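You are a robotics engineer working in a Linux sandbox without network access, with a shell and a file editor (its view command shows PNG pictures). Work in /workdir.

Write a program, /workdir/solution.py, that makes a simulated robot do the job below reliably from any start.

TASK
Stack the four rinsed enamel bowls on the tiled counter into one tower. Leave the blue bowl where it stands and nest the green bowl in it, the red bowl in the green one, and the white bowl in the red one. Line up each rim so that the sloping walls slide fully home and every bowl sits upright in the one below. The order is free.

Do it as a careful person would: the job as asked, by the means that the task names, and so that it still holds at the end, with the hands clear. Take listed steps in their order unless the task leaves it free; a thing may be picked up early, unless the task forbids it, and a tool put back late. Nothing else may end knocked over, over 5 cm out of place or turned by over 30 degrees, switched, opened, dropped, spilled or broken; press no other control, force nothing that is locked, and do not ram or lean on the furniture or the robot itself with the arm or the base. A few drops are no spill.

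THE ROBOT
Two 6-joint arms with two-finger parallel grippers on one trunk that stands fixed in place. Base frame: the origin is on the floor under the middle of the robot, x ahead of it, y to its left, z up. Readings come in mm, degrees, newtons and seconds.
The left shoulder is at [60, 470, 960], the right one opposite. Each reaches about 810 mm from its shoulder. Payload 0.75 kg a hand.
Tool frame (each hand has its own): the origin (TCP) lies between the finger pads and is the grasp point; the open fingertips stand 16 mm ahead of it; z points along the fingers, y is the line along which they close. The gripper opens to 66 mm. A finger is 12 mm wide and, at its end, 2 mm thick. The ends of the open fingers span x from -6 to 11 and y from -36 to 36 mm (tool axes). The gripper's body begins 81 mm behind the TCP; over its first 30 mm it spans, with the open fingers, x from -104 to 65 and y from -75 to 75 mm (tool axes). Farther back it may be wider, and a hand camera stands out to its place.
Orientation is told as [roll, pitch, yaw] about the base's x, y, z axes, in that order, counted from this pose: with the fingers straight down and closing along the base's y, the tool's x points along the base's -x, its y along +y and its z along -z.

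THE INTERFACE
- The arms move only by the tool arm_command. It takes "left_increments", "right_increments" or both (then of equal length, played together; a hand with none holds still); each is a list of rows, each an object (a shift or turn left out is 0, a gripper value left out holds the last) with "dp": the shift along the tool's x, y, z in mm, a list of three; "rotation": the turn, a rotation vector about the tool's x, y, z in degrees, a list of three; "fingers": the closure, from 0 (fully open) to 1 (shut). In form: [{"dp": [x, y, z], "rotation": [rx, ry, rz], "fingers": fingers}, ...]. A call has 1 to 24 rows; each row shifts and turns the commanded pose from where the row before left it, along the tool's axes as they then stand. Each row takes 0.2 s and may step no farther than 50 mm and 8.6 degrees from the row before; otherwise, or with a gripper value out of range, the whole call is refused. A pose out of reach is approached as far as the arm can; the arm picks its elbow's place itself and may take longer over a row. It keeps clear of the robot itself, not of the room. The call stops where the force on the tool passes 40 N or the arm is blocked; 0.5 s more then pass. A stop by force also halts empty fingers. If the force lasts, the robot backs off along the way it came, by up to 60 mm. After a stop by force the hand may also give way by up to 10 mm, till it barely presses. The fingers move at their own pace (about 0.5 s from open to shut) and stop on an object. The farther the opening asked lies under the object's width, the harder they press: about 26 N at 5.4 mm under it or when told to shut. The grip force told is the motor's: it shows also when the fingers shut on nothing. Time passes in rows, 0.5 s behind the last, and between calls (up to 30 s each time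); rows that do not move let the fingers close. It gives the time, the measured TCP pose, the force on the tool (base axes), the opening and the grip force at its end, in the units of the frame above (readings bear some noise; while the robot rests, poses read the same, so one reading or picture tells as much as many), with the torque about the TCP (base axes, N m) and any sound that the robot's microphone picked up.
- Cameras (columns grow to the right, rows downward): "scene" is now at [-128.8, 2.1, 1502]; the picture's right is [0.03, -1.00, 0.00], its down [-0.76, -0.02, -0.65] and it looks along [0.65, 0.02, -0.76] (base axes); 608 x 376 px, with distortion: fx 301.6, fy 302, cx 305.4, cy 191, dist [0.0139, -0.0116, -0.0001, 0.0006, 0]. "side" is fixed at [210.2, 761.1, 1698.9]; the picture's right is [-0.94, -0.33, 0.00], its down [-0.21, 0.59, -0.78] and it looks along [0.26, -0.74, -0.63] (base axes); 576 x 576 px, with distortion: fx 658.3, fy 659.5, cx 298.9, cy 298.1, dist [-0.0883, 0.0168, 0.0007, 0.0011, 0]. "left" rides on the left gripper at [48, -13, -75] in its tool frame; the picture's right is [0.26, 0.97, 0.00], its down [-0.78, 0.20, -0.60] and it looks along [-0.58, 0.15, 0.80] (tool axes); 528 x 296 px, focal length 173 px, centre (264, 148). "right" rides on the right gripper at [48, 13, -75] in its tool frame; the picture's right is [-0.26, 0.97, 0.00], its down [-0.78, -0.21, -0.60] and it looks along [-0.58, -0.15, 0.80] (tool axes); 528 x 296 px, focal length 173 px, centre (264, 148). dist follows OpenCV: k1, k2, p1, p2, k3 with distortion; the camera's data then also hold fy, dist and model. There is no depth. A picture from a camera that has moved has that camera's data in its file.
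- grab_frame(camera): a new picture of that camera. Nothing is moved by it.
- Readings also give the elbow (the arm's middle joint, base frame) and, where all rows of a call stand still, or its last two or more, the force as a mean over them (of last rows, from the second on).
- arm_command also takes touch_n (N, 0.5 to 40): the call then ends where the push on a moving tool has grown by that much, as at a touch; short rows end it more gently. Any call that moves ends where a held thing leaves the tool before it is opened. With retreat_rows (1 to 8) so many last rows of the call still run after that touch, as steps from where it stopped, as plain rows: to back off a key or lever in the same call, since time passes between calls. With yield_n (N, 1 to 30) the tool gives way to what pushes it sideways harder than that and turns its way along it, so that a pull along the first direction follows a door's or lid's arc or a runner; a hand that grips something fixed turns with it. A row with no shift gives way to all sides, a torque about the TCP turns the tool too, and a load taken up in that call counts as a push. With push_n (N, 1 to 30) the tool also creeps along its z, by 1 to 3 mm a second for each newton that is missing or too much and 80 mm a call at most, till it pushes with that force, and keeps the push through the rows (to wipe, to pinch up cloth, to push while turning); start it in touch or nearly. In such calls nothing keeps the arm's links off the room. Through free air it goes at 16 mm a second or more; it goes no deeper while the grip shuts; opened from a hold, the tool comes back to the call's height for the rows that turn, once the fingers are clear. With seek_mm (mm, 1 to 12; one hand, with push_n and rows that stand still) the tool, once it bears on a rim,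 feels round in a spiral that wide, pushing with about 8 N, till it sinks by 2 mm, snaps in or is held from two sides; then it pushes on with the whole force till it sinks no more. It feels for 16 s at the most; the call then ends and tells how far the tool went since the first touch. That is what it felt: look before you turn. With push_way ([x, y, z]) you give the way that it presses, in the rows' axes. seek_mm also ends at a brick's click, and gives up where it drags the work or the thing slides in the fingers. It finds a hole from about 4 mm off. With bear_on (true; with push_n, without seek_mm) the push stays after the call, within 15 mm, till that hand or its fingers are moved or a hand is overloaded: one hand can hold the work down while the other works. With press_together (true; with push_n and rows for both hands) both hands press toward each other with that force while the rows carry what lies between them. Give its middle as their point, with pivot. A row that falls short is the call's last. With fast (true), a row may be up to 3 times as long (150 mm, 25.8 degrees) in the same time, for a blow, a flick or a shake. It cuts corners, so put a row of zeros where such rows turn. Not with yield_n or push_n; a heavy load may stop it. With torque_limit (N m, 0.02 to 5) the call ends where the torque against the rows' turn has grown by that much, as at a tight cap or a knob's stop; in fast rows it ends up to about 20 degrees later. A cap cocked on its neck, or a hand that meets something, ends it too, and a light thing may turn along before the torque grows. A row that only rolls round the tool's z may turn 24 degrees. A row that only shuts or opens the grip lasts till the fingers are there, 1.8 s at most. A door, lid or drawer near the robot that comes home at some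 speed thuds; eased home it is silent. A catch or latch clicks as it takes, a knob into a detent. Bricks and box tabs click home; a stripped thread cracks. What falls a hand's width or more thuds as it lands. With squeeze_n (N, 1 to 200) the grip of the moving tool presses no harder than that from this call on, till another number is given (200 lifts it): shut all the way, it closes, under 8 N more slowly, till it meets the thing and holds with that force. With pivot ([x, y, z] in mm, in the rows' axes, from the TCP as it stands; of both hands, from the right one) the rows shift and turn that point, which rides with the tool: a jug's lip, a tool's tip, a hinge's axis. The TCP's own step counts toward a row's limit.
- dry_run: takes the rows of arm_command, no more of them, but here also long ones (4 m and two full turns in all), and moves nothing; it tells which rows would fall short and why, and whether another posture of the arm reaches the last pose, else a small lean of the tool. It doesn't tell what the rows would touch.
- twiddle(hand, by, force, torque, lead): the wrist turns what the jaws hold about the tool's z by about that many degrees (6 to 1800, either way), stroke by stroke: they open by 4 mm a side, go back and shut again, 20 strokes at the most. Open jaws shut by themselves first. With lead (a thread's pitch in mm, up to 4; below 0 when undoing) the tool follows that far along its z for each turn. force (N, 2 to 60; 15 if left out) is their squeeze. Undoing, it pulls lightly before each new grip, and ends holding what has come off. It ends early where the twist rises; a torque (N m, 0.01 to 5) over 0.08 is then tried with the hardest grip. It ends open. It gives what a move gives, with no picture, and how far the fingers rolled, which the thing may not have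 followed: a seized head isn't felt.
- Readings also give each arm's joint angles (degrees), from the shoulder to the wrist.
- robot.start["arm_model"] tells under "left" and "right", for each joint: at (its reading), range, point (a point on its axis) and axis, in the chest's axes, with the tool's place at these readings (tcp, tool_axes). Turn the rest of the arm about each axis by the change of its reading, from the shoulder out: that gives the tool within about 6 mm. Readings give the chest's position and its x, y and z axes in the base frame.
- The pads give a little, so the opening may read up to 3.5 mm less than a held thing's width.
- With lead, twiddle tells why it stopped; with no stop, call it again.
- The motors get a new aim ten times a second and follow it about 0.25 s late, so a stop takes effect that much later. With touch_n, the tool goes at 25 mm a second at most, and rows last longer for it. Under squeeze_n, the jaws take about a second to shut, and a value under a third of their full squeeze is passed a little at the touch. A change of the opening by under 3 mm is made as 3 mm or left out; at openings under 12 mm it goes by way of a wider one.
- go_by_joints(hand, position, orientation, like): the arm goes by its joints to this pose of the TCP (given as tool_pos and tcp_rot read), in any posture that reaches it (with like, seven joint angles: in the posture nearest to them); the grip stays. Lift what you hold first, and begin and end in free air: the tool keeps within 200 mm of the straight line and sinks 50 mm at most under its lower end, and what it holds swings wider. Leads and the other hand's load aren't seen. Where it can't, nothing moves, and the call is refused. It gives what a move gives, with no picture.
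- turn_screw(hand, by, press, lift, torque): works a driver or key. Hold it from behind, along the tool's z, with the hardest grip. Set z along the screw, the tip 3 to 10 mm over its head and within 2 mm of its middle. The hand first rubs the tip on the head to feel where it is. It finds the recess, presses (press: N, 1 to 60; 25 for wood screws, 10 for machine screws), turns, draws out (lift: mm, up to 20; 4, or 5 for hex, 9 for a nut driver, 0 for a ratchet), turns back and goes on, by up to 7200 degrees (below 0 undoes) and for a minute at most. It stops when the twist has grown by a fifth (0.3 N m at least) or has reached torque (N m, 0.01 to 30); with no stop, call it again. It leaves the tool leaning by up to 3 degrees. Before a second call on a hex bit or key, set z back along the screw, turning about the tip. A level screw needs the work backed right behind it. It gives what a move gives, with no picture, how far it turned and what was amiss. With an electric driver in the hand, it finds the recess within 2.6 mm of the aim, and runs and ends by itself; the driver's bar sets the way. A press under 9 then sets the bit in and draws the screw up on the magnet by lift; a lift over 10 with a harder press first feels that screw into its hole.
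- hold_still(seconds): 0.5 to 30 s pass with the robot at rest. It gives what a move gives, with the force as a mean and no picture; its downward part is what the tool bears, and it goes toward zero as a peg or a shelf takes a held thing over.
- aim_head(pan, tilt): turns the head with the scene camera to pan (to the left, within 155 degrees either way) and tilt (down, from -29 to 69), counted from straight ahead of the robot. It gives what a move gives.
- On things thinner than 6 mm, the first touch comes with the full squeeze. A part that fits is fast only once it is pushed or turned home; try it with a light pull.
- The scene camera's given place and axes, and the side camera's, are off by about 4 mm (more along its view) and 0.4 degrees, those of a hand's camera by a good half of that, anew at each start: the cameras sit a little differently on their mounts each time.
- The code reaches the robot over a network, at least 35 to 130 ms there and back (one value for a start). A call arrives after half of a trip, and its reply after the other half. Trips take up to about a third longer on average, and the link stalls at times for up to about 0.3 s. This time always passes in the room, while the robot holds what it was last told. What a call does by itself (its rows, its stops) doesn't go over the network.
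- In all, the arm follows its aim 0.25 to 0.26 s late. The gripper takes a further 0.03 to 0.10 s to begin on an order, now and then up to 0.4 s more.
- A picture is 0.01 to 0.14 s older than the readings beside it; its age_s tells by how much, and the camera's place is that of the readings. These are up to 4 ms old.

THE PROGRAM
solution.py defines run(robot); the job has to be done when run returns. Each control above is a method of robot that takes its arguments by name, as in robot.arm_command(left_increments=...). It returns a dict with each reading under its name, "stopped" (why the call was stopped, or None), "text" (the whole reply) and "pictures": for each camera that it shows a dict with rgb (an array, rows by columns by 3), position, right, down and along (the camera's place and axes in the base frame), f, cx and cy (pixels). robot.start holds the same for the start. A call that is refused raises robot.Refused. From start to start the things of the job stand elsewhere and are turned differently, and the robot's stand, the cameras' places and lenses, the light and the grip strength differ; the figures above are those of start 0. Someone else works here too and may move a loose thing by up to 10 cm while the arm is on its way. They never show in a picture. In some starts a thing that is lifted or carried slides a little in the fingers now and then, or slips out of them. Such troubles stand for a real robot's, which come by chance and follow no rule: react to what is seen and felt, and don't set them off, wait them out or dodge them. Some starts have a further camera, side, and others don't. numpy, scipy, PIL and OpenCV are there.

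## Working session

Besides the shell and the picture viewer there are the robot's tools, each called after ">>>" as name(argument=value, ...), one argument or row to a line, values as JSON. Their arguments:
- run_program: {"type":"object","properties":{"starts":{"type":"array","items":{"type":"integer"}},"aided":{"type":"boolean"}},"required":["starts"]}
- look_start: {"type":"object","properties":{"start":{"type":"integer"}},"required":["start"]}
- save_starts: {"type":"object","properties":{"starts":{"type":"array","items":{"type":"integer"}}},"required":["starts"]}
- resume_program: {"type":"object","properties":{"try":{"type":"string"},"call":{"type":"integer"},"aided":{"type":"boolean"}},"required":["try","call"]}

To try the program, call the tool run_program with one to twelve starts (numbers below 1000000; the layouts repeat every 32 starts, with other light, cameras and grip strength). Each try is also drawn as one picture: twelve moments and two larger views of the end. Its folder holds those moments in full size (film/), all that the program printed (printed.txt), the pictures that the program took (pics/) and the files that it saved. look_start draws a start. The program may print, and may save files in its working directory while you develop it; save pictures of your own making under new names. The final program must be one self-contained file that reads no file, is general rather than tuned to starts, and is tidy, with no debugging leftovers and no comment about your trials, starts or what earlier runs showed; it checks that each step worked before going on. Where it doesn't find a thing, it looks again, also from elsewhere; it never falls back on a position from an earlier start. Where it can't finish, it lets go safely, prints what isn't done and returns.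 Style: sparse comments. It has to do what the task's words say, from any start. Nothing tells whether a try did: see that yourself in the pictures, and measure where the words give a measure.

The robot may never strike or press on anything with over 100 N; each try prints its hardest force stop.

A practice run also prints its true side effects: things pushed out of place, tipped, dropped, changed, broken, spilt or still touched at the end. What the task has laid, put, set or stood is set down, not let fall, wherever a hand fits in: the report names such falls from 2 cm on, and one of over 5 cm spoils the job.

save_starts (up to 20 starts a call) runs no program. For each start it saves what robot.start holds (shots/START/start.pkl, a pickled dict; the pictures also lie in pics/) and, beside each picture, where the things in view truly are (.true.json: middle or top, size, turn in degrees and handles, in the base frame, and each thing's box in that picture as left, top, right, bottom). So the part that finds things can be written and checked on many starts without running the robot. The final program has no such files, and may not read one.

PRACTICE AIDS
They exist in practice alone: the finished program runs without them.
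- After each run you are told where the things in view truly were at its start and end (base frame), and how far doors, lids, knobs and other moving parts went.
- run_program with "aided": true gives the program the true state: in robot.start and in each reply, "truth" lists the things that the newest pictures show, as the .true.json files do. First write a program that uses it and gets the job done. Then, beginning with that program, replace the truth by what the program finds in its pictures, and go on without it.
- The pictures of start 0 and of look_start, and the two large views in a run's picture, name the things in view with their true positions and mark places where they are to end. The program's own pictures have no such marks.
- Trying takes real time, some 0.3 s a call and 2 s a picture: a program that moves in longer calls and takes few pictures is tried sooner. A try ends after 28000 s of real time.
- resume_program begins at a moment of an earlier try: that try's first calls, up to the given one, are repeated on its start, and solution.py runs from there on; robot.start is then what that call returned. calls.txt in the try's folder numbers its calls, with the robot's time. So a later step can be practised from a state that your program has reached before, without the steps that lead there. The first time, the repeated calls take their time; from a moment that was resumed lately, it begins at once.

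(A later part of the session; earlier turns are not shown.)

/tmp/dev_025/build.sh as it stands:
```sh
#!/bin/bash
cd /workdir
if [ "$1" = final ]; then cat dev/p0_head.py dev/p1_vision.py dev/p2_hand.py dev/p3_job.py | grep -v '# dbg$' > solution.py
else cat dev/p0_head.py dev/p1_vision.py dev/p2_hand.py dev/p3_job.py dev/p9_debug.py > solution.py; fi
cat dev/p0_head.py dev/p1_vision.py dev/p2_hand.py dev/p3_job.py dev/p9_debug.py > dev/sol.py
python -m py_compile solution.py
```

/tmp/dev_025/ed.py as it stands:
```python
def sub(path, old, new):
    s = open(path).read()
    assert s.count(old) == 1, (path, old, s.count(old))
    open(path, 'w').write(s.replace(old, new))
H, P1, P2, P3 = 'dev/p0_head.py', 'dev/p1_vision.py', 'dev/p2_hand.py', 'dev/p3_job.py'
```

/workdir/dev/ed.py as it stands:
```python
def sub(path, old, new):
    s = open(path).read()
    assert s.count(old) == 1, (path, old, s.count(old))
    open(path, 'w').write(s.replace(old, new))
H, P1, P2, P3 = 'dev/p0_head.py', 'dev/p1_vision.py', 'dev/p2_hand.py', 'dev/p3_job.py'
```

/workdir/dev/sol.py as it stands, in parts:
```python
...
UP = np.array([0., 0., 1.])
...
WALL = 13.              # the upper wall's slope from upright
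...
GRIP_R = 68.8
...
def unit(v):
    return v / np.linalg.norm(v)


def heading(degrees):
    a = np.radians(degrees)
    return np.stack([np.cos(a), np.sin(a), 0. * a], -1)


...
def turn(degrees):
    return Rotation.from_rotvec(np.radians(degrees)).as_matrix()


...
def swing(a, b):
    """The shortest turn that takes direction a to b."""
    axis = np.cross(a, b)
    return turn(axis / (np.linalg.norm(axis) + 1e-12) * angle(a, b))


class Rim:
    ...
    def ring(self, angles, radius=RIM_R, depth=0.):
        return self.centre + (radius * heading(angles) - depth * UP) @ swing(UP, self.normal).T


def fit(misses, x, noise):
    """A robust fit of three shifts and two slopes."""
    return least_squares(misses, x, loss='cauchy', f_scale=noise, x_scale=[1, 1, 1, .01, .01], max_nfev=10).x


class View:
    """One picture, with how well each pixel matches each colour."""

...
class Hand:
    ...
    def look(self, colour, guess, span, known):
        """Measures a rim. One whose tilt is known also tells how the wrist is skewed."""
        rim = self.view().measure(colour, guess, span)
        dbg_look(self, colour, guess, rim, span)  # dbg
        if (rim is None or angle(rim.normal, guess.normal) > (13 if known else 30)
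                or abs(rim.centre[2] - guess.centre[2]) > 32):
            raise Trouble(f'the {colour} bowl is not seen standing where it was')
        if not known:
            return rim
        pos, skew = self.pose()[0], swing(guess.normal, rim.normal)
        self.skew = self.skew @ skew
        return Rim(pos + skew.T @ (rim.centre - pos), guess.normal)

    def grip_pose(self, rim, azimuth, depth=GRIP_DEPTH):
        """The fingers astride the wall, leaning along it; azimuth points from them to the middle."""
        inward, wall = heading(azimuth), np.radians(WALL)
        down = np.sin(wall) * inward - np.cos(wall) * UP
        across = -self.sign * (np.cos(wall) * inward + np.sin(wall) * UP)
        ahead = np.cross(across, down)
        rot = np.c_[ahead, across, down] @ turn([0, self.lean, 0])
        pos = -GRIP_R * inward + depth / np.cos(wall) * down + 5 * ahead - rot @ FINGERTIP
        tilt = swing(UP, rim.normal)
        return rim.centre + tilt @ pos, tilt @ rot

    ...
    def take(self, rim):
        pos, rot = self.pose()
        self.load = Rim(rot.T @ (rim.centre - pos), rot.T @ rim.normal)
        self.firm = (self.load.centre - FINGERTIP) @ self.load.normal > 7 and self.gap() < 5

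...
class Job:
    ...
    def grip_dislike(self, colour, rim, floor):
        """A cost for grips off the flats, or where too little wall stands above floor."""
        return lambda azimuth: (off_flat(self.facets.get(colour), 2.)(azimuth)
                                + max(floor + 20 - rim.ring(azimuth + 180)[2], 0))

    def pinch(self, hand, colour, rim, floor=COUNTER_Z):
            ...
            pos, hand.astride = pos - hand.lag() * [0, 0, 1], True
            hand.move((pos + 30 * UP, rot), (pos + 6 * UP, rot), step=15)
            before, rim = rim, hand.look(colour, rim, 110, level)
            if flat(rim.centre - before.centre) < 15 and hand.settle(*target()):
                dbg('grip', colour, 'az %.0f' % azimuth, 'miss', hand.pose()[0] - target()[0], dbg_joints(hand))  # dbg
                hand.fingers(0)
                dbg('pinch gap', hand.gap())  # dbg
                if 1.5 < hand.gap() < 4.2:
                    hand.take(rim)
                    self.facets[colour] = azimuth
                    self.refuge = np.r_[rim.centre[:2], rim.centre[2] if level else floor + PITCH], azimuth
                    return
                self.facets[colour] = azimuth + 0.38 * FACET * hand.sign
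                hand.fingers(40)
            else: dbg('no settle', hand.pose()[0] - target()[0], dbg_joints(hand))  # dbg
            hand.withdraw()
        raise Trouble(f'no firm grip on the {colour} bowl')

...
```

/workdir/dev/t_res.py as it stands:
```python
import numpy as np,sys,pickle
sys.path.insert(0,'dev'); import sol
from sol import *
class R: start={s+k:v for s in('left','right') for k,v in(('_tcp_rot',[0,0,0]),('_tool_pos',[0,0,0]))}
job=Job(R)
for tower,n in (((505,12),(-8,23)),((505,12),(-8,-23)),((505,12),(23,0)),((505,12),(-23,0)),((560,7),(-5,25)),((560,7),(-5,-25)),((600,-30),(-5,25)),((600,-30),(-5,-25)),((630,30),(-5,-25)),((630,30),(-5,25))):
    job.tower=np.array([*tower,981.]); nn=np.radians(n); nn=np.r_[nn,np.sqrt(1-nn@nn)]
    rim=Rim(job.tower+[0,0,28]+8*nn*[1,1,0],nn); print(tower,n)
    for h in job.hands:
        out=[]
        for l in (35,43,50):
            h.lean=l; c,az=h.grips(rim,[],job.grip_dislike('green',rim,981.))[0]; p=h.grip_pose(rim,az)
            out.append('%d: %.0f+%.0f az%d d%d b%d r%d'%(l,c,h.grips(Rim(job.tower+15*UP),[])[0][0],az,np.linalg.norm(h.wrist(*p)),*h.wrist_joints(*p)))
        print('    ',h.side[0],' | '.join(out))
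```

>>> run_program(
  starts=[32,36,43,45],
  aided=true,
)

```text
start 32: the program ran to its end; ended at 160 s after 90 calls; force stops 0; side effects: none; picture: runs/028_start32/film.png
truly, at the start (base frame, mm): enamel bowl middle [559.0, -184.0, 951.0], turned 112.0 degrees; enamel bowl top [505.0, 12.0, 924.0], turned -97.0 degrees; enamel bowl middle [559.0, 261.0, 951.0], turned -165.0 degrees; enamel bowl top [560.0, -186.0, 924.0], turned 112.0 degrees; enamel bowl middle [591.0, -481.0, 951.0], turned -54.0 degrees; enamel bowl top [561.0, 262.0, 924.0], turned -165.0 degrees; enamel bowl middle [505.0, 10.0, 951.0], turned -97.0 degrees; stove oven dial middle [390.0, 657.0, 833.0], turned to 0.0 degrees (shut 0.0, open 260.0)
truly, at the end (base frame, mm): enamel bowl middle [508.0, 0.0, 982.0], turned 132.0 degrees; enamel bowl top [505.0, 14.0, 924.0], turned -100.0 degrees; enamel bowl middle [559.0, 261.0, 951.0], turned -165.0 degrees; enamel bowl top [514.0, -15.0, 962.0], turned 132.0 degrees; enamel bowl middle [591.0, -481.0, 951.0], turned -54.0 degrees; enamel bowl top [561.0, 262.0, 924.0], turned -165.0 degrees; pink dish cloth middle [387.0, -734.0, 921.0], its own corners [[283.0, -636.0, 921.0], [287.0, -833.0, 921.0], [486.0, -829.0, 921.0], [481.0, -632.0, 921.0]], 100% lying open; stove oven dial middle [390.0, 657.0, 833.0], turned to 0.0 degrees (shut 0.0, open 260.0); stove front right knob middle [391.0, 814.0, 833.0], turned to 0.0 degrees (shut 0.0, open 160.0)
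truly, parts that move: stove oven dial turns from 0 (shut) to 260 (open) degrees: 0 at the start, 0 to 0 on the way, 0 at the end; stove front right knob turns from 0 (shut) to 160 (open) degrees: 0 at the start, 0 to 0 on the way, 0 at the end; left hot plate heat dial turns from 210 (shut) to 0 (open) degrees: 210 at the start, 210 to 210 on the way, 210 at the end; blender speed dial turns from 0 (shut) to 110 (open) degrees: 0 at the start, 0 to 0 on the way, 0 at the end; right hot plate heat dial turns from 210 (shut) to 0 (open) degrees: 210 at the start, 210 to 210 on the way, 210 at the end; dish cabinet right drawer slides from 0 (shut) to 312 (open) mm: 0 at the start, 0 to 0 on the way, 0 at the end
Setback: stopped in row 9 (right hand): the held thing left the tool; the commanded pose is now the measured one.
Setback: the green bowl is not seen standing where it was.
Setback: the green bowl is not seen standing where it was.
Setback: the green bowl is not seen standing where it was.
Setback: the green bowl is not seen standing where it was.
Setback: the green bowl is not seen standing where it was.
Setback: the green bowl is not seen standing where it was.
Setback: the green bowl is not seen standing where it was.
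Setback: the green bowl is not seen standing where it was.
Setback: the green bowl is not seen standing where it was.
Setback: the green bowl is not seen standing where it was.
Setback: the green bowl is not seen standing where it was.
Setback: the green bowl is not seen standing where it was.
Setback: the green bowl is not seen standing where it was.
Not nested: green, red, white.

start 36: the program ran to its end; ended at 267 s after 184 calls; force stops 0; side effects: enamel bowl was pushed out of place; picture: runs/028_start36/film.png
truly, at the start (base frame, mm): enamel bowl middle [499.0, -215.0, 951.0], turned 78.0 degrees; enamel bowl top [532.0, 0.0, 924.0], turned -86.0 degrees; enamel bowl middle [589.0, 256.0, 951.0], turned 125.0 degrees; enamel bowl top [499.0, -217.0, 924.0], turned 78.0 degrees; enamel bowl middle [541.0, -481.0, 951.0], turned -118.0 degrees; enamel bowl top [590.0, 254.0, 924.0], turned 125.0 degrees; stove oven dial middle [340.0, 658.0, 833.0], turned to 0.0 degrees (shut 0.0, open 260.0); enamel bowl middle [532.0, -2.0, 951.0], turned -86.0 degrees
truly, at the end (base frame, mm): enamel bowl middle [575.0, -10.0, 967.0], turned 178.0 degrees; enamel bowl top [578.0, -9.0, 924.0], turned -22.0 degrees; enamel bowl middle [579.0, -8.0, 982.0], turned 58.0 degrees; enamel bowl top [578.0, -10.0, 940.0], turned 178.0 degrees; enamel bowl middle [579.0, -12.0, 998.0], turned -62.0 degrees; enamel bowl top [578.0, -10.0, 955.0], turned 58.0 degrees; pink dish cloth middle [337.0, -734.0, 921.0], its own corners [[233.0, -636.0, 921.0], [237.0, -833.0, 921.0], [436.0, -829.0, 921.0], [431.0, -632.0, 921.0]], 100% lying open; stove oven dial middle [340.0, 658.0, 833.0], turned to 0.0 degrees (shut 0.0, open 260.0)
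truly, parts that move: stove oven dial turns from 0 (shut) to 260 (open) degrees: 0 at the start, 0 to 0 on the way, 0 at the end; stove front right knob turns from 0 (shut) to 160 (open) degrees: 0 at the start, 0 to 0 on the way, 0 at the end; left hot plate heat dial turns from 210 (shut) to 0 (open) degrees: 210 at the start, 210 to 210 on the way, 210 at the end; blender speed dial turns from 0 (shut) to 110 (open) degrees: 0 at the start, 0 to 0 on the way, 0 at the end; right hot plate heat dial turns from 210 (shut) to 0 (open) degrees: 210 at the start, 210 to 210 on the way, 210 at the end; dish cabinet right drawer slides from 0 (shut) to 312 (open) mm: 0 at the start, 0 to 0 on the way, 0 at the end; dish cabinet left drawer slides from 0 (shut) to 312 (open) mm: 0 at the start, 0 to 0 on the way, 0 at the end
Setback: stopped in row 2 (right hand): the held thing left the tool; the commanded pose is now the measured one.
Setback: the green bowl was moved.
Setback: stopped in row 1 (left hand): the held thing left the tool; the commanded pose is now the measured one.
Setback: stopped in row 1 (right hand): the held thing left the tool; the commanded pose is now the measured one.
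All four bowls are nested.

start 43: the program ran to its end; ended at 169 s after 123 calls; force stops 0; side effects: none; picture: runs/028_start43/film.png
truly, at the start (base frame, mm): enamel bowl middle [625.0, -197.0, 951.0], turned 164.0 degrees; enamel bowl top [495.0, 16.0, 924.0], turned -18.0 degrees; enamel bowl middle [556.0, 228.0, 951.0], turned 68.0 degrees; enamel bowl top [627.0, -197.0, 924.0], turned 164.0 degrees; enamel bowl middle [618.0, -405.0, 951.0], turned -106.0 degrees; enamel bowl top [555.0, 226.0, 924.0], turned 68.0 degrees; pink dish cloth middle [387.0, -734.0, 921.0], its own corners [[283.0, -636.0, 921.0], [287.0, -833.0, 921.0], [486.0, -829.0, 921.0], [481.0, -632.0, 921.0]], 100% lying open; stove oven dial middle [390.0, 657.0, 833.0], turned to 0.0 degrees (shut 0.0, open 260.0)
truly, at the end (base frame, mm): enamel bowl middle [499.0, 18.0, 966.0], turned 177.0 degrees; enamel bowl top [501.0, 18.0, 924.0], turned -23.0 degrees; enamel bowl middle [502.0, 20.0, 981.0], turned 57.0 degrees; enamel bowl top [501.0, 18.0, 939.0], turned 177.0 degrees; enamel bowl middle [502.0, 16.0, 996.0], turned -63.0 degrees; enamel bowl top [501.0, 18.0, 954.0], turned 57.0 degrees; pink dish cloth middle [387.0, -734.0, 921.0], its own corners [[283.0, -636.0, 921.0], [287.0, -833.0, 921.0], [486.0, -829.0, 921.0], [481.0, -632.0, 921.0]], 100% lying open; stove oven dial middle [390.0, 657.0, 833.0], turned to 0.0 degrees (shut 0.0, open 260.0); stove front right knob middle [391.0, 814.0, 833.0], turned to 0.0 degrees (shut 0.0, open 160.0)
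truly, parts that move: stove oven dial turns from 0 (shut) to 260 (open) degrees: 0 at the start, 0 to 0 on the way, 0 at the end; stove front right knob turns from 0 (shut) to 160 (open) degrees: 0 at the start, 0 to 0 on the way, 0 at the end; left hot plate heat dial turns from 210 (shut) to 0 (open) degrees: 210 at the start, 210 to 210 on the way, 210 at the end; blender speed dial turns from 0 (shut) to 110 (open) degrees: 0 at the start, 0 to 0 on the way, 0 at the end; right hot plate heat dial turns from 210 (shut) to 0 (open) degrees: 210 at the start, 210 to 210 on the way, 210 at the end; dish cabinet left drawer slides from 0 (shut) to 312 (open) mm: 0 at the start, 0 to 0 on the way, 0 at the end; dish cabinet right drawer slides from 0 (shut) to 312 (open) mm: 0 at the start, 0 to 0 on the way, 0 at the end
All four bowls are nested.

start 45: the program ran to its end; ended at 261 s after 199 calls; force stops 0; side effects: none; picture: runs/028_start45/film.png
truly, at the start (base frame, mm): enamel bowl middle [516.0, -195.0, 951.0], turned -97.0 degrees; enamel bowl top [631.0, 86.0, 924.0], turned -10.0 degrees; enamel bowl middle [604.0, 331.0, 951.0], turned -57.0 degrees; enamel bowl top [516.0, -193.0, 924.0], turned -97.0 degrees; enamel bowl middle [541.0, -495.0, 951.0], turned -32.0 degrees; enamel bowl middle [633.0, 86.0, 951.0], turned -10.0 degrees
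truly, at the end (base frame, mm): enamel bowl middle [619.0, 81.0, 966.0], turned -82.0 degrees; enamel bowl top [619.0, 83.0, 924.0], turned -2.0 degrees; enamel bowl middle [619.0, 81.0, 981.0], turned -82.0 degrees; enamel bowl top [619.0, 83.0, 939.0], turned -82.0 degrees; enamel bowl middle [620.0, 84.0, 996.0], turned 38.0 degrees; enamel bowl top [619.0, 83.0, 954.0], turned -82.0 degrees; pink dish cloth middle [387.0, -734.0, 921.0], its own corners [[283.0, -636.0, 921.0], [287.0, -833.0, 921.0], [486.0, -829.0, 921.0], [481.0, -632.0, 921.0]], 100% lying open; stove oven dial middle [390.0, 658.0, 833.0], turned to 0.0 degrees (shut 0.0, open 260.0); stove front right knob middle [390.0, 814.0, 833.0], turned to 0.0 degrees (shut 0.0, open 160.0)
truly, parts that move: stove oven dial turns from 0 (shut) to 260 (open) degrees: 0 at the start, 0 to 0 on the way, 0 at the end; stove front right knob turns from 0 (shut) to 160 (open) degrees: 0 at the start, 0 to 0 on the way, 0 at the end; left hot plate heat dial turns from 210 (shut) to 0 (open) degrees: 210 at the start, 210 to 210 on the way, 210 at the end; right hot plate heat dial turns from 210 (shut) to 0 (open) degrees: 210 at the start, 210 to 210 on the way, 210 at the end; dish cabinet right drawer slides from 0 (shut) to 312 (open) mm: 0 at the start, 0 to 0 on the way, 0 at the end; blender speed dial turns from 0 (shut) to 110 (open) degrees: 0 at the start, 0 to 0 on the way, 0 at the end; dish cabinet left drawer slides from 0 (shut) to 312 (open) mm: 0 at the start, 0 to 0 on the way, 0 at the end
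Setback: stopped in row 1 (left hand): the held thing left the tool; the commanded pose is now the measured one.
All four bowls are nested.
```

```bash
cd /workdir && cut -c1-220 runs/028_start32/notes.txt | head -70
```

```text
  9.4 survey red [563.  263.8 981. ] 0.91
  9.4 survey blue [499.8  12.6 981. ] 0.76
  9.4 survey green [ 562.9 -184.5  981. ] 0.89
  9.4 survey white [ 592.7 -478.3  981. ] 0.97
  9.4 plans ['0.6', '1000.0'] 2 -1.0
  9.4 PLAN green right lean 41 dist 653 relay None front 430.0
 13.6   look 1 blue vs guess [12.1  2.3 -4.6] n [-0.   0.9] sup 93 tipdepth -69.4 gap 65.9 | vs true [ 6.7  2.8 -4.6] tilt 0 yaw 23.0
 17.4   look 2 green vs guess [ 5.   1.3 -2.2] n [0.1 0. ] sup 74 tipdepth -53.4 gap 40.0 | vs true [ 8.   2.8 -2.2] tilt 0 yaw 32.0
 19.4   look 3 green vs guess [-0.1 -0.2  0.9] n [ 0.1 -0.5] sup 75 tipdepth 6.4 gap 40.0 | vs true [ 8.   2.7 -1.2] tilt 0 yaw 32.0
 20.6 grip green az 76 miss [-0.2  2.6 -0.9] d 448 J [ -37.6   36.9 -104.3]
 21.8 pinch gap 3.2
 23.0   look 4 green vs guess [-3.   5.6 -0.8] n [1.7 1.6] sup 46 tipdepth 14.7 gap 3.2 | vs true [ 9.1  4.  -2.2] tilt 3 yaw 37.0
 23.0 tower check 0.00
 24.3   look 6 green vs guess [-0.3  0.2  0.1] n [1.1 0.7] sup 46 tipdepth 15.2 gap 3.2 | vs true [ 8.4  2.9 -2.1] tilt 1 yaw 38.0
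 25.7   look 7 green vs guess [-0.  -0.   0.6] n [2.2 1.2] sup 45 tipdepth 16.0 gap 3.2 | vs true [ 9.1  3.4 -1.6] tilt 2 yaw 38.0
 25.7 SLIPTEST green row 0 from [ 562.1 -161.5 1058.4] az 77 tower [499.8  12.6 981. ] front 430.0
 29.4 STOP [ 514.5  -54.6 1097.9] 0.0 2.7 [-11.2, -12.6, -9.0]
 29.4 TROUBLE stopped in row 9 (right hand): the held thing left the tool; the commanded pose is now the measured one
 37.6 survey red [563.  263.8 981. ] 0.90
 37.6 survey blue [516.3  18.3 981. ] 0.13
 37.6 survey green [530.2  16.4 981. ] 0.62
 37.6 survey white [ 592.4 -478.2  981. ] 0.97
 37.6 survey nested green [504.8   9.6 996. ] 0.62
 41.7   look 9 green vs guess [-6.2  4.8 14. ] n [-9.7 28.4] sup 55 tipdepth -15.8 gap 65.9 | vs true [ 1.3 19.7 -5.5] tilt 33 yaw 12.0
 41.7 TROUBLE the green bowl is not seen standing where it was
 47.1 survey red [563.  263.8 981. ] 0.90
 47.1 survey blue [516.8  18.  981. ] 0.13
 47.1 survey green [530.2  16.4 981. ] 0.62
 47.1 survey white [ 592.4 -478.2  981. ] 0.97
 47.1 survey nested green [504.8   9.6 996. ] 0.62
 51.1   look 11 green vs guess [-6.  5. 14.] n [-9.7 28.1] sup 55 tipdepth -14.7 gap 65.9 | vs true [ 1.4 19.9 -5.5] tilt 33 yaw 12.0
 51.1 TROUBLE the green bowl is not seen standing where it was
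 56.6 survey red [563.  263.8 981. ] 0.90
 56.6 survey blue [516.9  17.5 981. ] 0.13
 56.6 survey green [530.4  17.  981. ] 0.62
 56.6 survey white [ 592.4 -478.2  981. ] 0.97
 56.6 survey nested green [504.8   9.6 996. ] 0.62
 60.6   look 13 green vs guess [-6.   5.  13.9] n [-9.8 28.3] sup 56 tipdepth -15.7 gap 65.9 | vs true [ 1.5 19.8 -5.6] tilt 33 yaw 12.0
 60.6 TROUBLE the green bowl is not seen standing where it was
 66.0 survey red [563.  263.8 981. ] 0.90
 66.0 survey blue [516.3  18.3 981. ] 0.13
 66.0 survey green [530.2  16.4 981. ] 0.63
 66.0 survey white [ 592.4 -478.2  981. ] 0.97
 66.0 survey nested green [504.8   9.6 996. ] 0.62
 70.1   look 15 green vs guess [-6.1  4.9 13.8] n [-9.7 28.5] sup 54 tipdepth -16.4 gap 65.9 | vs true [ 1.4 19.8 -5.7] tilt 33 yaw 12.0
 70.1 TROUBLE the green bowl is not seen standing where it was
 75.5 survey red [563.  263.8 981. ] 0.90
 75.5 survey blue [516.5  17.9 981. ] 0.13
 75.5 survey green [530.4  17.  981. ] 0.62
 75.5 survey white [ 592.4 -478.2  981. ] 0.97
 75.5 survey nested green [504.8   9.6 996. ] 0.62
 79.6   look 17 green vs guess [-6.3  5.2 13.7] n [-9.8 28.2] sup 55 tipdepth -15.7 gap 65.9 | vs true [ 1.2 20.1 -5.8] tilt 33 yaw 12.0
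 79.6 TROUBLE the green bowl is not seen standing where it was
 85.0 survey red [563.  263.8 981. ] 0.90
 85.0 survey blue [516.9  17.5 981. ] 0.13
 85.0 survey green [530.2  16.4 981. ] 0.62
 85.0 survey white [ 592.4 -478.2  981. ] 0.97
 85.0 survey nested green [504.8   9.6 996. ] 0.62
 89.1   look 19 green vs guess [-6.1  5.1 13.9] n [-9.7 28.3] sup 55 tipdepth -14.4 gap 65.9 | vs true [ 1.4 19.9 -5.6] tilt 33 yaw 12.0
 89.1 TROUBLE the green bowl is not seen standing where it was
 94.5 survey red [563.  263.8 981. ] 0.90
 94.5 survey blue [516.1  18.  981. ] 0.13
 94.5 survey green [530.4  17.  981. ] 0.62
 94.5 survey white [ 592.4 -478.2  981. ] 0.97
 94.5 survey nested green [504.8   9.6 996. ] 0.62
 98.6   look 21 green vs guess [-6.   4.9 13.9] n [-9.7 28.2] sup 55 tipdepth -15.7 gap 65.9 | vs true [ 1.5 19.7 -5.6] tilt 33 yaw 12.0
 98.6 TROUBLE the green bowl is not seen standing where it was
104.0 survey red [563.  263.8 981. ] 0.90
104.0 survey blue [516.5  17.9 981. ] 0.13
104.0 survey green [530.4  17.  981. ] 0.62
```

```bash
cd /workdir && cut -c1-230 runs/028_start36/notes.txt | head -120
```

```text
  9.2 survey blue [522.8  -4.4 981. ] 0.73
  9.2 survey white [ 533.6 -475.6  981. ] 0.98
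  9.2 survey green [ 495.8 -218.4  981. ] 0.89
  9.2 survey red [589.6 247.2 981. ] 0.94
  9.2 plans ['1.1', '1000.0'] 2 -1.0
  9.2 PLAN green right lean 42 dist 656 relay None front 380.0
 13.3   look 1 blue vs guess [ 9.7 10.8 -4.3] n [-3.2  2.8] sup 85 tipdepth -67.9 gap 66.1 | vs true [ 0.6  6.2 -4.3] tilt 0 yaw 34.0
 17.3   look 2 green vs guess [-0.2 12.6  0.5] n [0.8 0.2] sup 82 tipdepth -52.5 gap 39.9 | vs true [-3.  11.4  0.5] tilt 0 yaw 38.0
 19.4   look 3 green vs guess [-0.6  2.3  1.4] n [ 0.6 -0.5] sup 61 tipdepth 8.3 gap 39.9 | vs true [-2.6 13.9  2.5] tilt 0 yaw 38.0
 20.8 grip green az 76 miss [ 1.1 -2.6 -0.3] d 378 J [-51.2  36.1 -89.2]
 22.2 pinch gap 3.0
 23.5   look 4 green vs guess [ 5.4 -1.5 -1.1] n [2.2 2. ] sup 53 tipdepth 13.5 gap 3.0 | vs true [-0.4 13.8  2.8] tilt 3 yaw 33.0
 23.5 tower check 0.00
 24.9   look 6 green vs guess [ 0.1  0.3 -0.2] n [1.  0.3] sup 54 tipdepth 13.2 gap 3.0 | vs true [-0.9 12.8  2.6] tilt 1 yaw 35.0
 26.3   look 7 green vs guess [ 0.4 -0.4  0.3] n [1.8 1.2] sup 53 tipdepth 13.7 gap 3.0 | vs true [ 0.7 10.9  2.7] tilt 2 yaw 36.0
 26.3 SLIPTEST green row 3 from [ 498.2 -185.2 1064.7] az 78 tower [522.8  -4.4 981. ] front 380.0
 29.8   look 8 green vs guess [ 12.2   3.2 -26.4] n [ 0.2 17.3] sup 49 tipdepth 8.4 gap 8.4 | vs true [ 3.9 23.2 -2.5] tilt 19 yaw 5.0
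 29.8 tower check 0.01
 32.4 STOP [ 522.5  -60.3 1075.5] 0.0 21.5 [-5.5, -6.0, -4.7]
 32.4 TROUBLE stopped in row 2 (right hand): the held thing left the tool; the commanded pose is now the measured one
 40.9 survey blue [540.4  -5.5 981. ] 0.12
 40.9 survey white [ 533.6 -475.6  981. ] 0.98
 40.9 survey green [561.2  -0.8 981. ] 0.63
 40.9 survey red [589.4 248.  981. ] 0.94
 40.9 survey nested green [536.8  -0.4 996. ] 0.62
 45.1   look 11 green vs guess [-12.3  -6.4  17.2] n [10.8 23.3] sup 54 tipdepth -22.0 gap 65.7 | vs true [ 2.3 21.3 -1.4] tilt 27 yaw 16.0
 47.2   look 12 green vs guess [ 6.  15.3 17.8] n [10.8 22.8] sup 41 tipdepth 3.4 gap 65.7 | vs true [ 1.7 22.4 -0.8] tilt 27 yaw 16.0
 47.2 GAUGE green 12 rise 17.8 tilt 26.2 [10.8 22.8] TRUE (533,0,981 t0 y33) (527,-13,1014 t27 y16)
 51.5 reseat costs [[49, 40, 33], [17, 18, 18]]
 51.5 RESEAT left 35
 55.5   look 13 green vs guess [ 5.8  3.9 -5.2] n [12.9 23. ] sup 80 tipdepth -83.1 gap 66.1 | vs true [ 2.5 11.3 -5.3] tilt 27 yaw 16.0
 59.4   look 14 green vs guess [-0.3 -0.9  2.9] n [11.3 21.3] sup 63 tipdepth -43.1 gap 39.9 | vs true [ 5.8 11.1 -2.4] tilt 27 yaw 16.0
 61.3   look 15 green vs guess [-4.3 -1.1 -1.4] n [ 9.  21.9] sup 75 tipdepth -2.0 gap 39.9 | vs true [ 1.5 10.1 -3.7] tilt 27 yaw 16.0
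 65.6 grip green az -83 miss [ 1.5 -0.6  0.7] d 532 J [   4.    46.6 -122.3]
 66.8 pinch gap 0.0
 71.3   look 16 green vs guess [ 40.9 -21.  -14. ] n [-4.8  2.6] sup 58 tipdepth -51.5 gap 39.9 | vs true [-0.5 -2.7 -1.8] tilt 3 yaw 8.0
 71.3 TROUBLE the green bowl was moved
 76.6 survey blue [579.6 -21.6 981. ] 0.15
 76.6 survey white [ 533.6 -475.6  981. ] 0.98
 76.6 survey green [590.9 -27.  981. ] 0.99
 76.6 survey red [589.6 247.2 981. ] 0.94
 76.6 survey nested green [565.5 -25.9 996. ] 1.00
 80.8   look 18 green vs guess [-3.8 -1.1  3. ] n [-0.4  1.1] sup 84 tipdepth -62.7 gap 65.7 | vs true [-3.4  9.4  0.4] tilt 3 yaw 8.0
 80.8 GAUGE green 18 rise 3.0 tilt 1.2 [-0.4  1.1] TRUE (570,-21,981 t0 y8) (570,-21,998 t3 y8)
 86.1 survey green [565.8 -25.6 996. ] 1.00
 86.1 survey red [589.6 247.2 981. ] 0.94
 86.1 survey white [ 533.6 -475.6  981. ] 0.98
 86.1 plans ['1000.0', '1.4'] 2 -1.0
 86.1 PLAN red left lean 49 dist 708 relay None front 380.0
 90.2   look 20 green vs guess [ 0.7  4.1 -1.5] n [-1.8  2.3] sup 77 tipdepth -58.8 gap 66.1 | vs true [-3.7 -0.  -3.5] tilt 3 yaw 8.0
 94.3   look 21 red vs guess [-4.6  6.1 -5.6] n [ 2.2 -7. ] sup 54 tipdepth -48.4 gap 39.9 | vs true [-5.2 -0.9 -5.6] tilt 0 yaw 5.0
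 96.5   look 22 red vs guess [-0.4  4.   0.2] n [-0.8  3.1] sup 65 tipdepth 4.1 gap 39.9 | vs true [-3.2 -4.8  2.8] tilt 0 yaw 5.0
100.8 grip red az -69 miss [-1.2 -2.1  0.3] d 419 J [-59.1  35.3 -83.5]
102.1 pinch gap 5.3
106.8   look 23 red vs guess [ 0.7 -2.7 -2. ] n [1.1 0.2] sup 74 tipdepth -46.8 gap 40.3 | vs true [-3.6 -5.1 -2.8] tilt 0 yaw 5.0
108.7   look 24 red vs guess [ 0.4 -0.1  0.9] n [ 0.1 -0.2] sup 63 tipdepth 3.8 gap 40.3 | vs true [-2.1 -5.  -1. ] tilt 0 yaw 5.0
110.0 grip red az -45 miss [ 1.9 -1.4 -1. ] d 468 J [-55.6  63.7 -67.2]
111.2 pinch gap 3.0
112.3   look 25 red vs guess [ 0.8 -4.3 -0.5] n [ 2.2 -1.3] sup 50 tipdepth 13.7 gap 3.0 | vs true [ 2.4 -4.7 -0.7] tilt 4 yaw 37.0
112.3 tower check 0.00
114.6   look 27 red vs guess [-1.3 -0.8  0. ] n [ 0.2 -2.2] sup 43 tipdepth 15.0 gap 3.0 | vs true [-1.6 -6.2 -0.2] tilt 3 yaw 18.0
116.3   look 28 red vs guess [-0.5  0.1 -0.1] n [ 1.8 -2.5] sup 45 tipdepth 15.1 gap 3.0 | vs true [-0.8 -5.9 -0.7] tilt 4 yaw 17.0
116.3 SLIPTEST red row 3 from [ 581.4  146.  1067.3] az -65 tower [565.8 -25.6 996. ] front 380.0
120.1   look 29 red vs guess [  6.1  -3.5 -28.5] n [-12.  -15.4] sup 43 tipdepth 12.4 gap 9.5 | vs true [ -7.  -14.6  -4.5] tilt 19 yaw 27.0
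120.1 tower check 0.02
121.7 STOP [ 580.4   49.6 1102.6] 0.0 22.2 [1.0, -1.3, 0.4]
121.7 TROUBLE stopped in row 1 (left hand): the held thing left the tool; the commanded pose is now the measured one
130.2 survey green [563.5 -23.3 996. ] 0.24
130.2 survey red [619.8 -23.6 981. ] 0.67
130.2 survey white [ 533.6 -475.6  981. ] 0.98
130.2 survey nested red [ 574.4  -23.3 1011. ] 0.68
134.3   look 32 red vs guess [-8.2 -0.6 14.3] n [-16.9 -17.9] sup 61 tipdepth -21.7 gap 65.7 | vs true [-15.5  -6.8  -9. ] tilt 24 yaw 29.0
134.3 GAUGE red 32 rise 14.3 tilt 25.5 [-16.9 -17.9] TRUE (570,-21,981 t0 y6) (570,-22,998 t3 y6) (580,-10,1030 t24 y29)
138.6 reseat costs [[32, 22, 22], [46, 23, 7]]
138.6 RESEAT left 50
142.9   look 33 red vs guess [ 0.7  4.5 -1.2] n [-18.4 -15.8] sup 62 tipdepth -42.7 gap 65.7 | vs true [-13.3  -9.3  -5.9] tilt 24 yaw 29.0
146.4   look 34 red vs guess [-1.7  1.6  1.1] n [-15.4 -20.1] sup 45 tipdepth -48.7 gap 39.5 | vs true [-15.3  -4.5  -7.9] tilt 24 yaw 29.0
148.6   look 35 red vs guess [ 1.4 -5.   0.1] n [-15.5 -19.4] sup 49 tipdepth 8.1 gap 39.5 | vs true [-13.9  -9.6  -7.8] tilt 24 yaw 29.0
150.8 grip red az -86 miss [ 0.3 -0.1  0.3] d 558 J [ -68.9   58.6 -100.4]
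152.0 pinch gap 3.4
153.9   look 36 red vs guess [ 4.3 -1.4 -1.8] n [-5.2 -4.4] sup 44 tipdepth 14.7 gap 3.0 | vs true [-10.6  -0.7  -2.4] tilt 4 yaw 25.0
155.7   stage 45 lag [  1.9  -3.7 -17.5] off [ 1.9 -3.7 26.3] [22.1, -23.0, 2.1] d 559 J [ -20.8   45.8 -128. ]
156.9   stage 18 lag [ 2.4 -2.1  0.1] off [ 0.9  1.6 19.2] [18.5, -18.4, 8.6] d 552 J [ -24.    43.8 -125.4]
160.3   stage 2 lag [ 2.4  0.4 14.2] off [0.3 2.4 4.6] [7.4, -8.4, 9.4] d 543 J [ -27.3   39.8 -121.7]
160.3   look 37 red vs guess [1.1 0.1 1. ] n [ 0.5 -0.6] sup 48 tipdepth 14.2 gap 3.0 | vs true [-7.2  0.7 -1.7] tilt 4 yaw 24.0
160.3 SEAT red az -98 [1.4 2.5 5.6] tilt 0.8 [ 0.5 -0.6] give [-1.1  1.1] lag [ 2.4  0.4 14.2] [7.4, -8.4, 9.4] TRUE (572,-16,981 t0 y24) (572,-17,997 t2 y25) (572,-17,1014 t4 y24)
169.2 survey green [564.  -19.2 996. ] 0.23
169.2 survey red [617. -22. 981.] 0.99
169.2 survey white [ 533.6 -475.6  981. ] 0.98
169.2 survey nested red [ 570.5  -20.9 1011. ] 0.99
173.4   look 39 red vs guess [-3.8  1.2  0.2] n [1.6 0.1] sup 76 tipdepth -70.1 gap 65.7 | vs true [-6.8  4.2 -7.1] tilt 4 yaw 24.0
173.4 GAUGE red 39 rise 0.2 tilt 1.6 [1.6 0.1] TRUE (572,-16,981 t0 y24) (572,-17,997 t2 y24) (572,-17,1014 t4 y24)
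178.9 survey white [ 533.6 -475.6  981. ] 0.98
178.9 survey red [ 570.6  -21.2 1011. ] 0.99
178.9 plans ['2.4', '1000.0'] 2 -1.0
178.9 PLAN white right lean 47 dist 680 relay None front 380.0
183.1   look 41 red vs guess [ 2.1 11.7 -0. ] n [-2.   5.6] sup 70 tipdepth -61.2 gap 65.7 | vs true [ 0.7  7.5 -3. ] tilt 4 yaw 24.0
188.3   look 42 white vs guess [ 7.3 11.9  3.5] n [ 0.7 -2.1] sup 80 tipdepth -49.1 gap 39.9 | vs true [-1.1 15.3  3.5] tilt 0 yaw 2.0
190.3   look 43 white vs guess [1.2 3.7 0.5] n [0.6 1.1] sup 48 tipdepth 8.8 gap 39.9 | vs true [ 0.9 16.7  2.5] tilt 0 yaw 2.0
191.8 grip white az 51 miss [-2.8  1.1 -1.4] d 337 J [-63.9  31.  -81.9]
193.0 pinch gap 3.0
194.0   look 44 white vs guess [-0.4  2.5 -1.5] n [ 2.3 -0.3] sup 38 tipdepth 12.1 gap 3.0 | vs true [ 4.9 13.3  3.7] tilt 3 yaw 9.0
194.0 tower check 0.00
198.2   look 46 white vs guess [-1.9 -0.3 -0.3] n [-1.4 -0.1] sup 42 tipdepth 12.0 gap 3.0 | vs true [-3.1 14.6  4.1] tilt 2 yaw 37.0
199.9   look 47 white vs guess [-0.5  0.3  1.1] n [1.2 1.8] sup 45 tipdepth 14.3 gap 3.0 | vs true [-0.5 12.   4.7] tilt 4 yaw 38.0
199.9 SLIPTEST white row 1 from [ 555.2 -197.8 1094.7] az 79 tower [ 570.6  -21.2 1011. ] front 380.0
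203.5   look 48 white vs guess [29.5 19.7  1.6] n [ 17.  -17.4] sup 33 tipdepth -4.6 gap 10.3 | vs true [14.9 40.7 39.8] tilt 23 yaw 18.0
203.5 tower check 0.00
205.8 STOP [ 579.   -70.8 1119.2] 0.0 21.9 [-3.2, -2.9, -2.1]
205.8 TROUBLE stopped in row 1 (right hand): the held thing left the tool; the commanded pose is now the measured one
214.2 survey white [642.  -12.2 981. ] 0.56
214.2 survey red [ 570.6  -17.6 1011. ] 0.24
214.2 survey nested white [ 580.6  -14.2 1026. ] 0.63
218.2   look 51 white vs guess [-11.5  -6.7  11.9] n [-13.1   8.5] sup 67 tipdepth -43.5 gap 66.1 | vs true [-8.3 18.5  4.9] tilt 17 yaw 19.0
218.2 GAUGE white 51 rise 11.9 tilt 15.8 [-13.1   8.5] TRUE (571,-15,981 t0 y23) (571,-16,997 t1 y23) (571,-16,1013 t3 y23) (577,-20,1041 t17 y19)
222.4 reseat costs [[13, 3, 3], [31, 24, 15]]
222.4 RESEAT right 43
226.4   look 52 white vs guess [ 2.7 11.1 -1.4] n [-14.6  14.4] sup 61 tipdepth -46.6 gap 66.1 | vs true [-5.1 10.3 -4.5] tilt 17 yaw 19.0
230.0   look 53 white vs guess [-1.   2.   2.6] n [-13.5   7.5] sup 82 tipdepth -52.6 gap 39.9 | vs true [-10.6  20.8   7.8] tilt 17 yaw 19.0
232.1   look 54 white vs guess [-1.9 -1.3 -1.2] n [-13.6   7.3] sup 79 tipdepth 3.2 gap 39.9 | vs true [-12.5  19.6   6.5] tilt 17 yaw 19.0
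```

```bash
cd /workdir && cp -r dev /tmp/dev_028 && python - <<'EOF'
import sys; sys.path.insert(0,'dev')
from ed import *
sub(H, """        return self.centre + (radius * heading(angles) - depth * UP) @ swing(UP, self.normal).T
""", """        return self.centre + (radius * heading(angles) - depth * UP) @ swing(UP, self.normal).T

    def righted(self, azimuth):
        \"\"\"The rim after a pinch, which swings up a bowl that is gripped on its high side.\"\"\"
        slope = np.degrees(np.arcsin(self.normal @ heading(azimuth)))
        if slope < 5:
            return self
        pivot, lift = self.ring(azimuth + 180, GRIP_R, 6), turn(min(slope - 5, 20) * heading(azimuth - 90))
        return Rim(pivot + lift @ (self.centre - pivot), lift @ self.normal)
""")
sub(P2, """        inward, wall = heading(azimuth), np.radians(WALL)
""", """        rim, inward, wall = rim.righted(azimuth), heading(azimuth), np.radians(WALL)
""")
sub(P2, "(13 if known else 30)", "(13 if known else 45)")
sub(P3, """                    hand.take(rim)
                    self.facets[colour] = azimuth
""", """                    rim = rim.righted(azimuth)
                    hand.take(rim)
                    self.facets[colour] = azimuth
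""")
sub(P3, "+ max(floor + 20 - rim.ring(azimuth + 180)[2], 0))", "+ max(floor + 20 - rim.ring(azimuth + 180)[2], 0) ** 2 / 8)")
EOF
dev/build.sh && python dev/t_res.py && python - <<'EOF'
import sys; sys.path.insert(0,'/workdir/dev')
from sol import *
n=unit(np.array([0,np.sin(np.radians(27)),np.cos(np.radians(27))]))
r=Rim([0,-13,1014],n).righted(90); print(r.centre, np.degrees(r.normal))
EOF
```

```text
(505, 12) (-8, 23)
     r 35: 0+0 az93 d549 b57 r121 | 43: 0+0 az93 d529 b50 r110 | 50: 0+0 az93 d514 b46 r98
     l 35: 34+0 az-25 d562 b77 r41 | 43: 43+0 az-31 d562 b79 r42 | 50: 49+0 az-37 d558 b79 r41
(505, 12) (-8, -23)
     r 35: 44+0 az33 d561 b72 r45 | 43: 52+0 az39 d560 b74 r45 | 50: 57+0 az99 d443 b18 r15
     l 35: 0+0 az-92 d532 b54 r119 | 43: 0+0 az-92 d512 b48 r107 | 50: 0+0 az-92 d496 b45 r94
(505, 12) (23, 0)
     r 35: 28+0 az97 d602 b89 r138 | 43: 16+0 az103 d579 b70 r143 | 50: 2+0 az105 d558 b58 r141
     l 35: 21+0 az-95 d588 b82 r139 | 43: 5+0 az-101 d565 b67 r143 | 50: 0+0 az-93 d549 b62 r127
(505, 12) (-23, 0)
     r 35: 0+0 az93 d485 b36 r87 | 43: 0+0 az93 d472 b38 r68 | 50: 0+0 az93 d463 b42 r54
     l 35: 0+0 az-92 d468 b35 r83 | 43: 0+0 az-92 d454 b38 r64 | 50: 0+0 az-92 d445 b43 r50
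(560, 7) (-5, 25)
     r 35: 19+7 az83 d585 b67 r118 | 43: 7+0 az85 d568 b59 r111 | 50: 0+0 az89 d553 b51 r107
     l 35: 46+2 az-36 d567 b67 r57 | 43: 52+0 az-42 d563 b67 r55 | 50: 58+0 az-46 d562 b68 r52
(560, 7) (-5, -25)
     r 35: 52+7 az25 d607 b93 r56 | 43: 58+0 az45 d566 b65 r56 | 50: 63+0 az49 d564 b66 r53
     l 35: 13+2 az-83 d575 b65 r116 | 43: 2+0 az-87 d558 b56 r112 | 50: 0+0 az-89 d543 b50 r105
(600, -30) (-5, 25)
     r 35: 19+11 az81 d585 b65 r120 | 43: 6+1 az83 d567 b56 r113 | 50: 0+0 az85 d552 b50 r105
     l 35: 71+32 az-98 d549 b23 r151 | 43: 73+22 az-102 d535 b10 r151 | 50: 74+11 az-104 d524 b1 r61
(600, -30) (-5, -25)
     r 35: 50+11 az24 d605 b89 r59 | 43: 56+1 az44 d564 b62 r61 | 50: 60+0 az48 d560 b62 r57
     l 35: 39+32 az-83 d625 b78 r126 | 43: 31+22 az-87 d609 b72 r127 | 50: 23+11 az-89 d594 b59 r117
(630, 30) (-5, -25)
     r 35: 80+42 az99 d573 b29 r153 | 43: 74+32 az101 d558 b15 r148 | 50: 72+24 az105 d548 b4 r145
     l 35: 29+24 az-79 d605 b75 r127 | 43: 20+13 az-83 d587 b59 r120 | 50: 10+2 az-85 d572 b51 r112
(630, 30) (-5, 25)
     r 35: 49+42 az81 d644 b77 r125 | 43: 40+32 az85 d627 b71 r126 | 50: 33+24 az87 d613 b66 r125
     l 35: 60+24 az-25 d623 b90 r62 | 43: 67+13 az-29 d626 b91 r63 | 50: 70+2 az-55 d562 b54 r62
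[  -0.    -8.  1037.5] [ 0.   7.  56.9]
```

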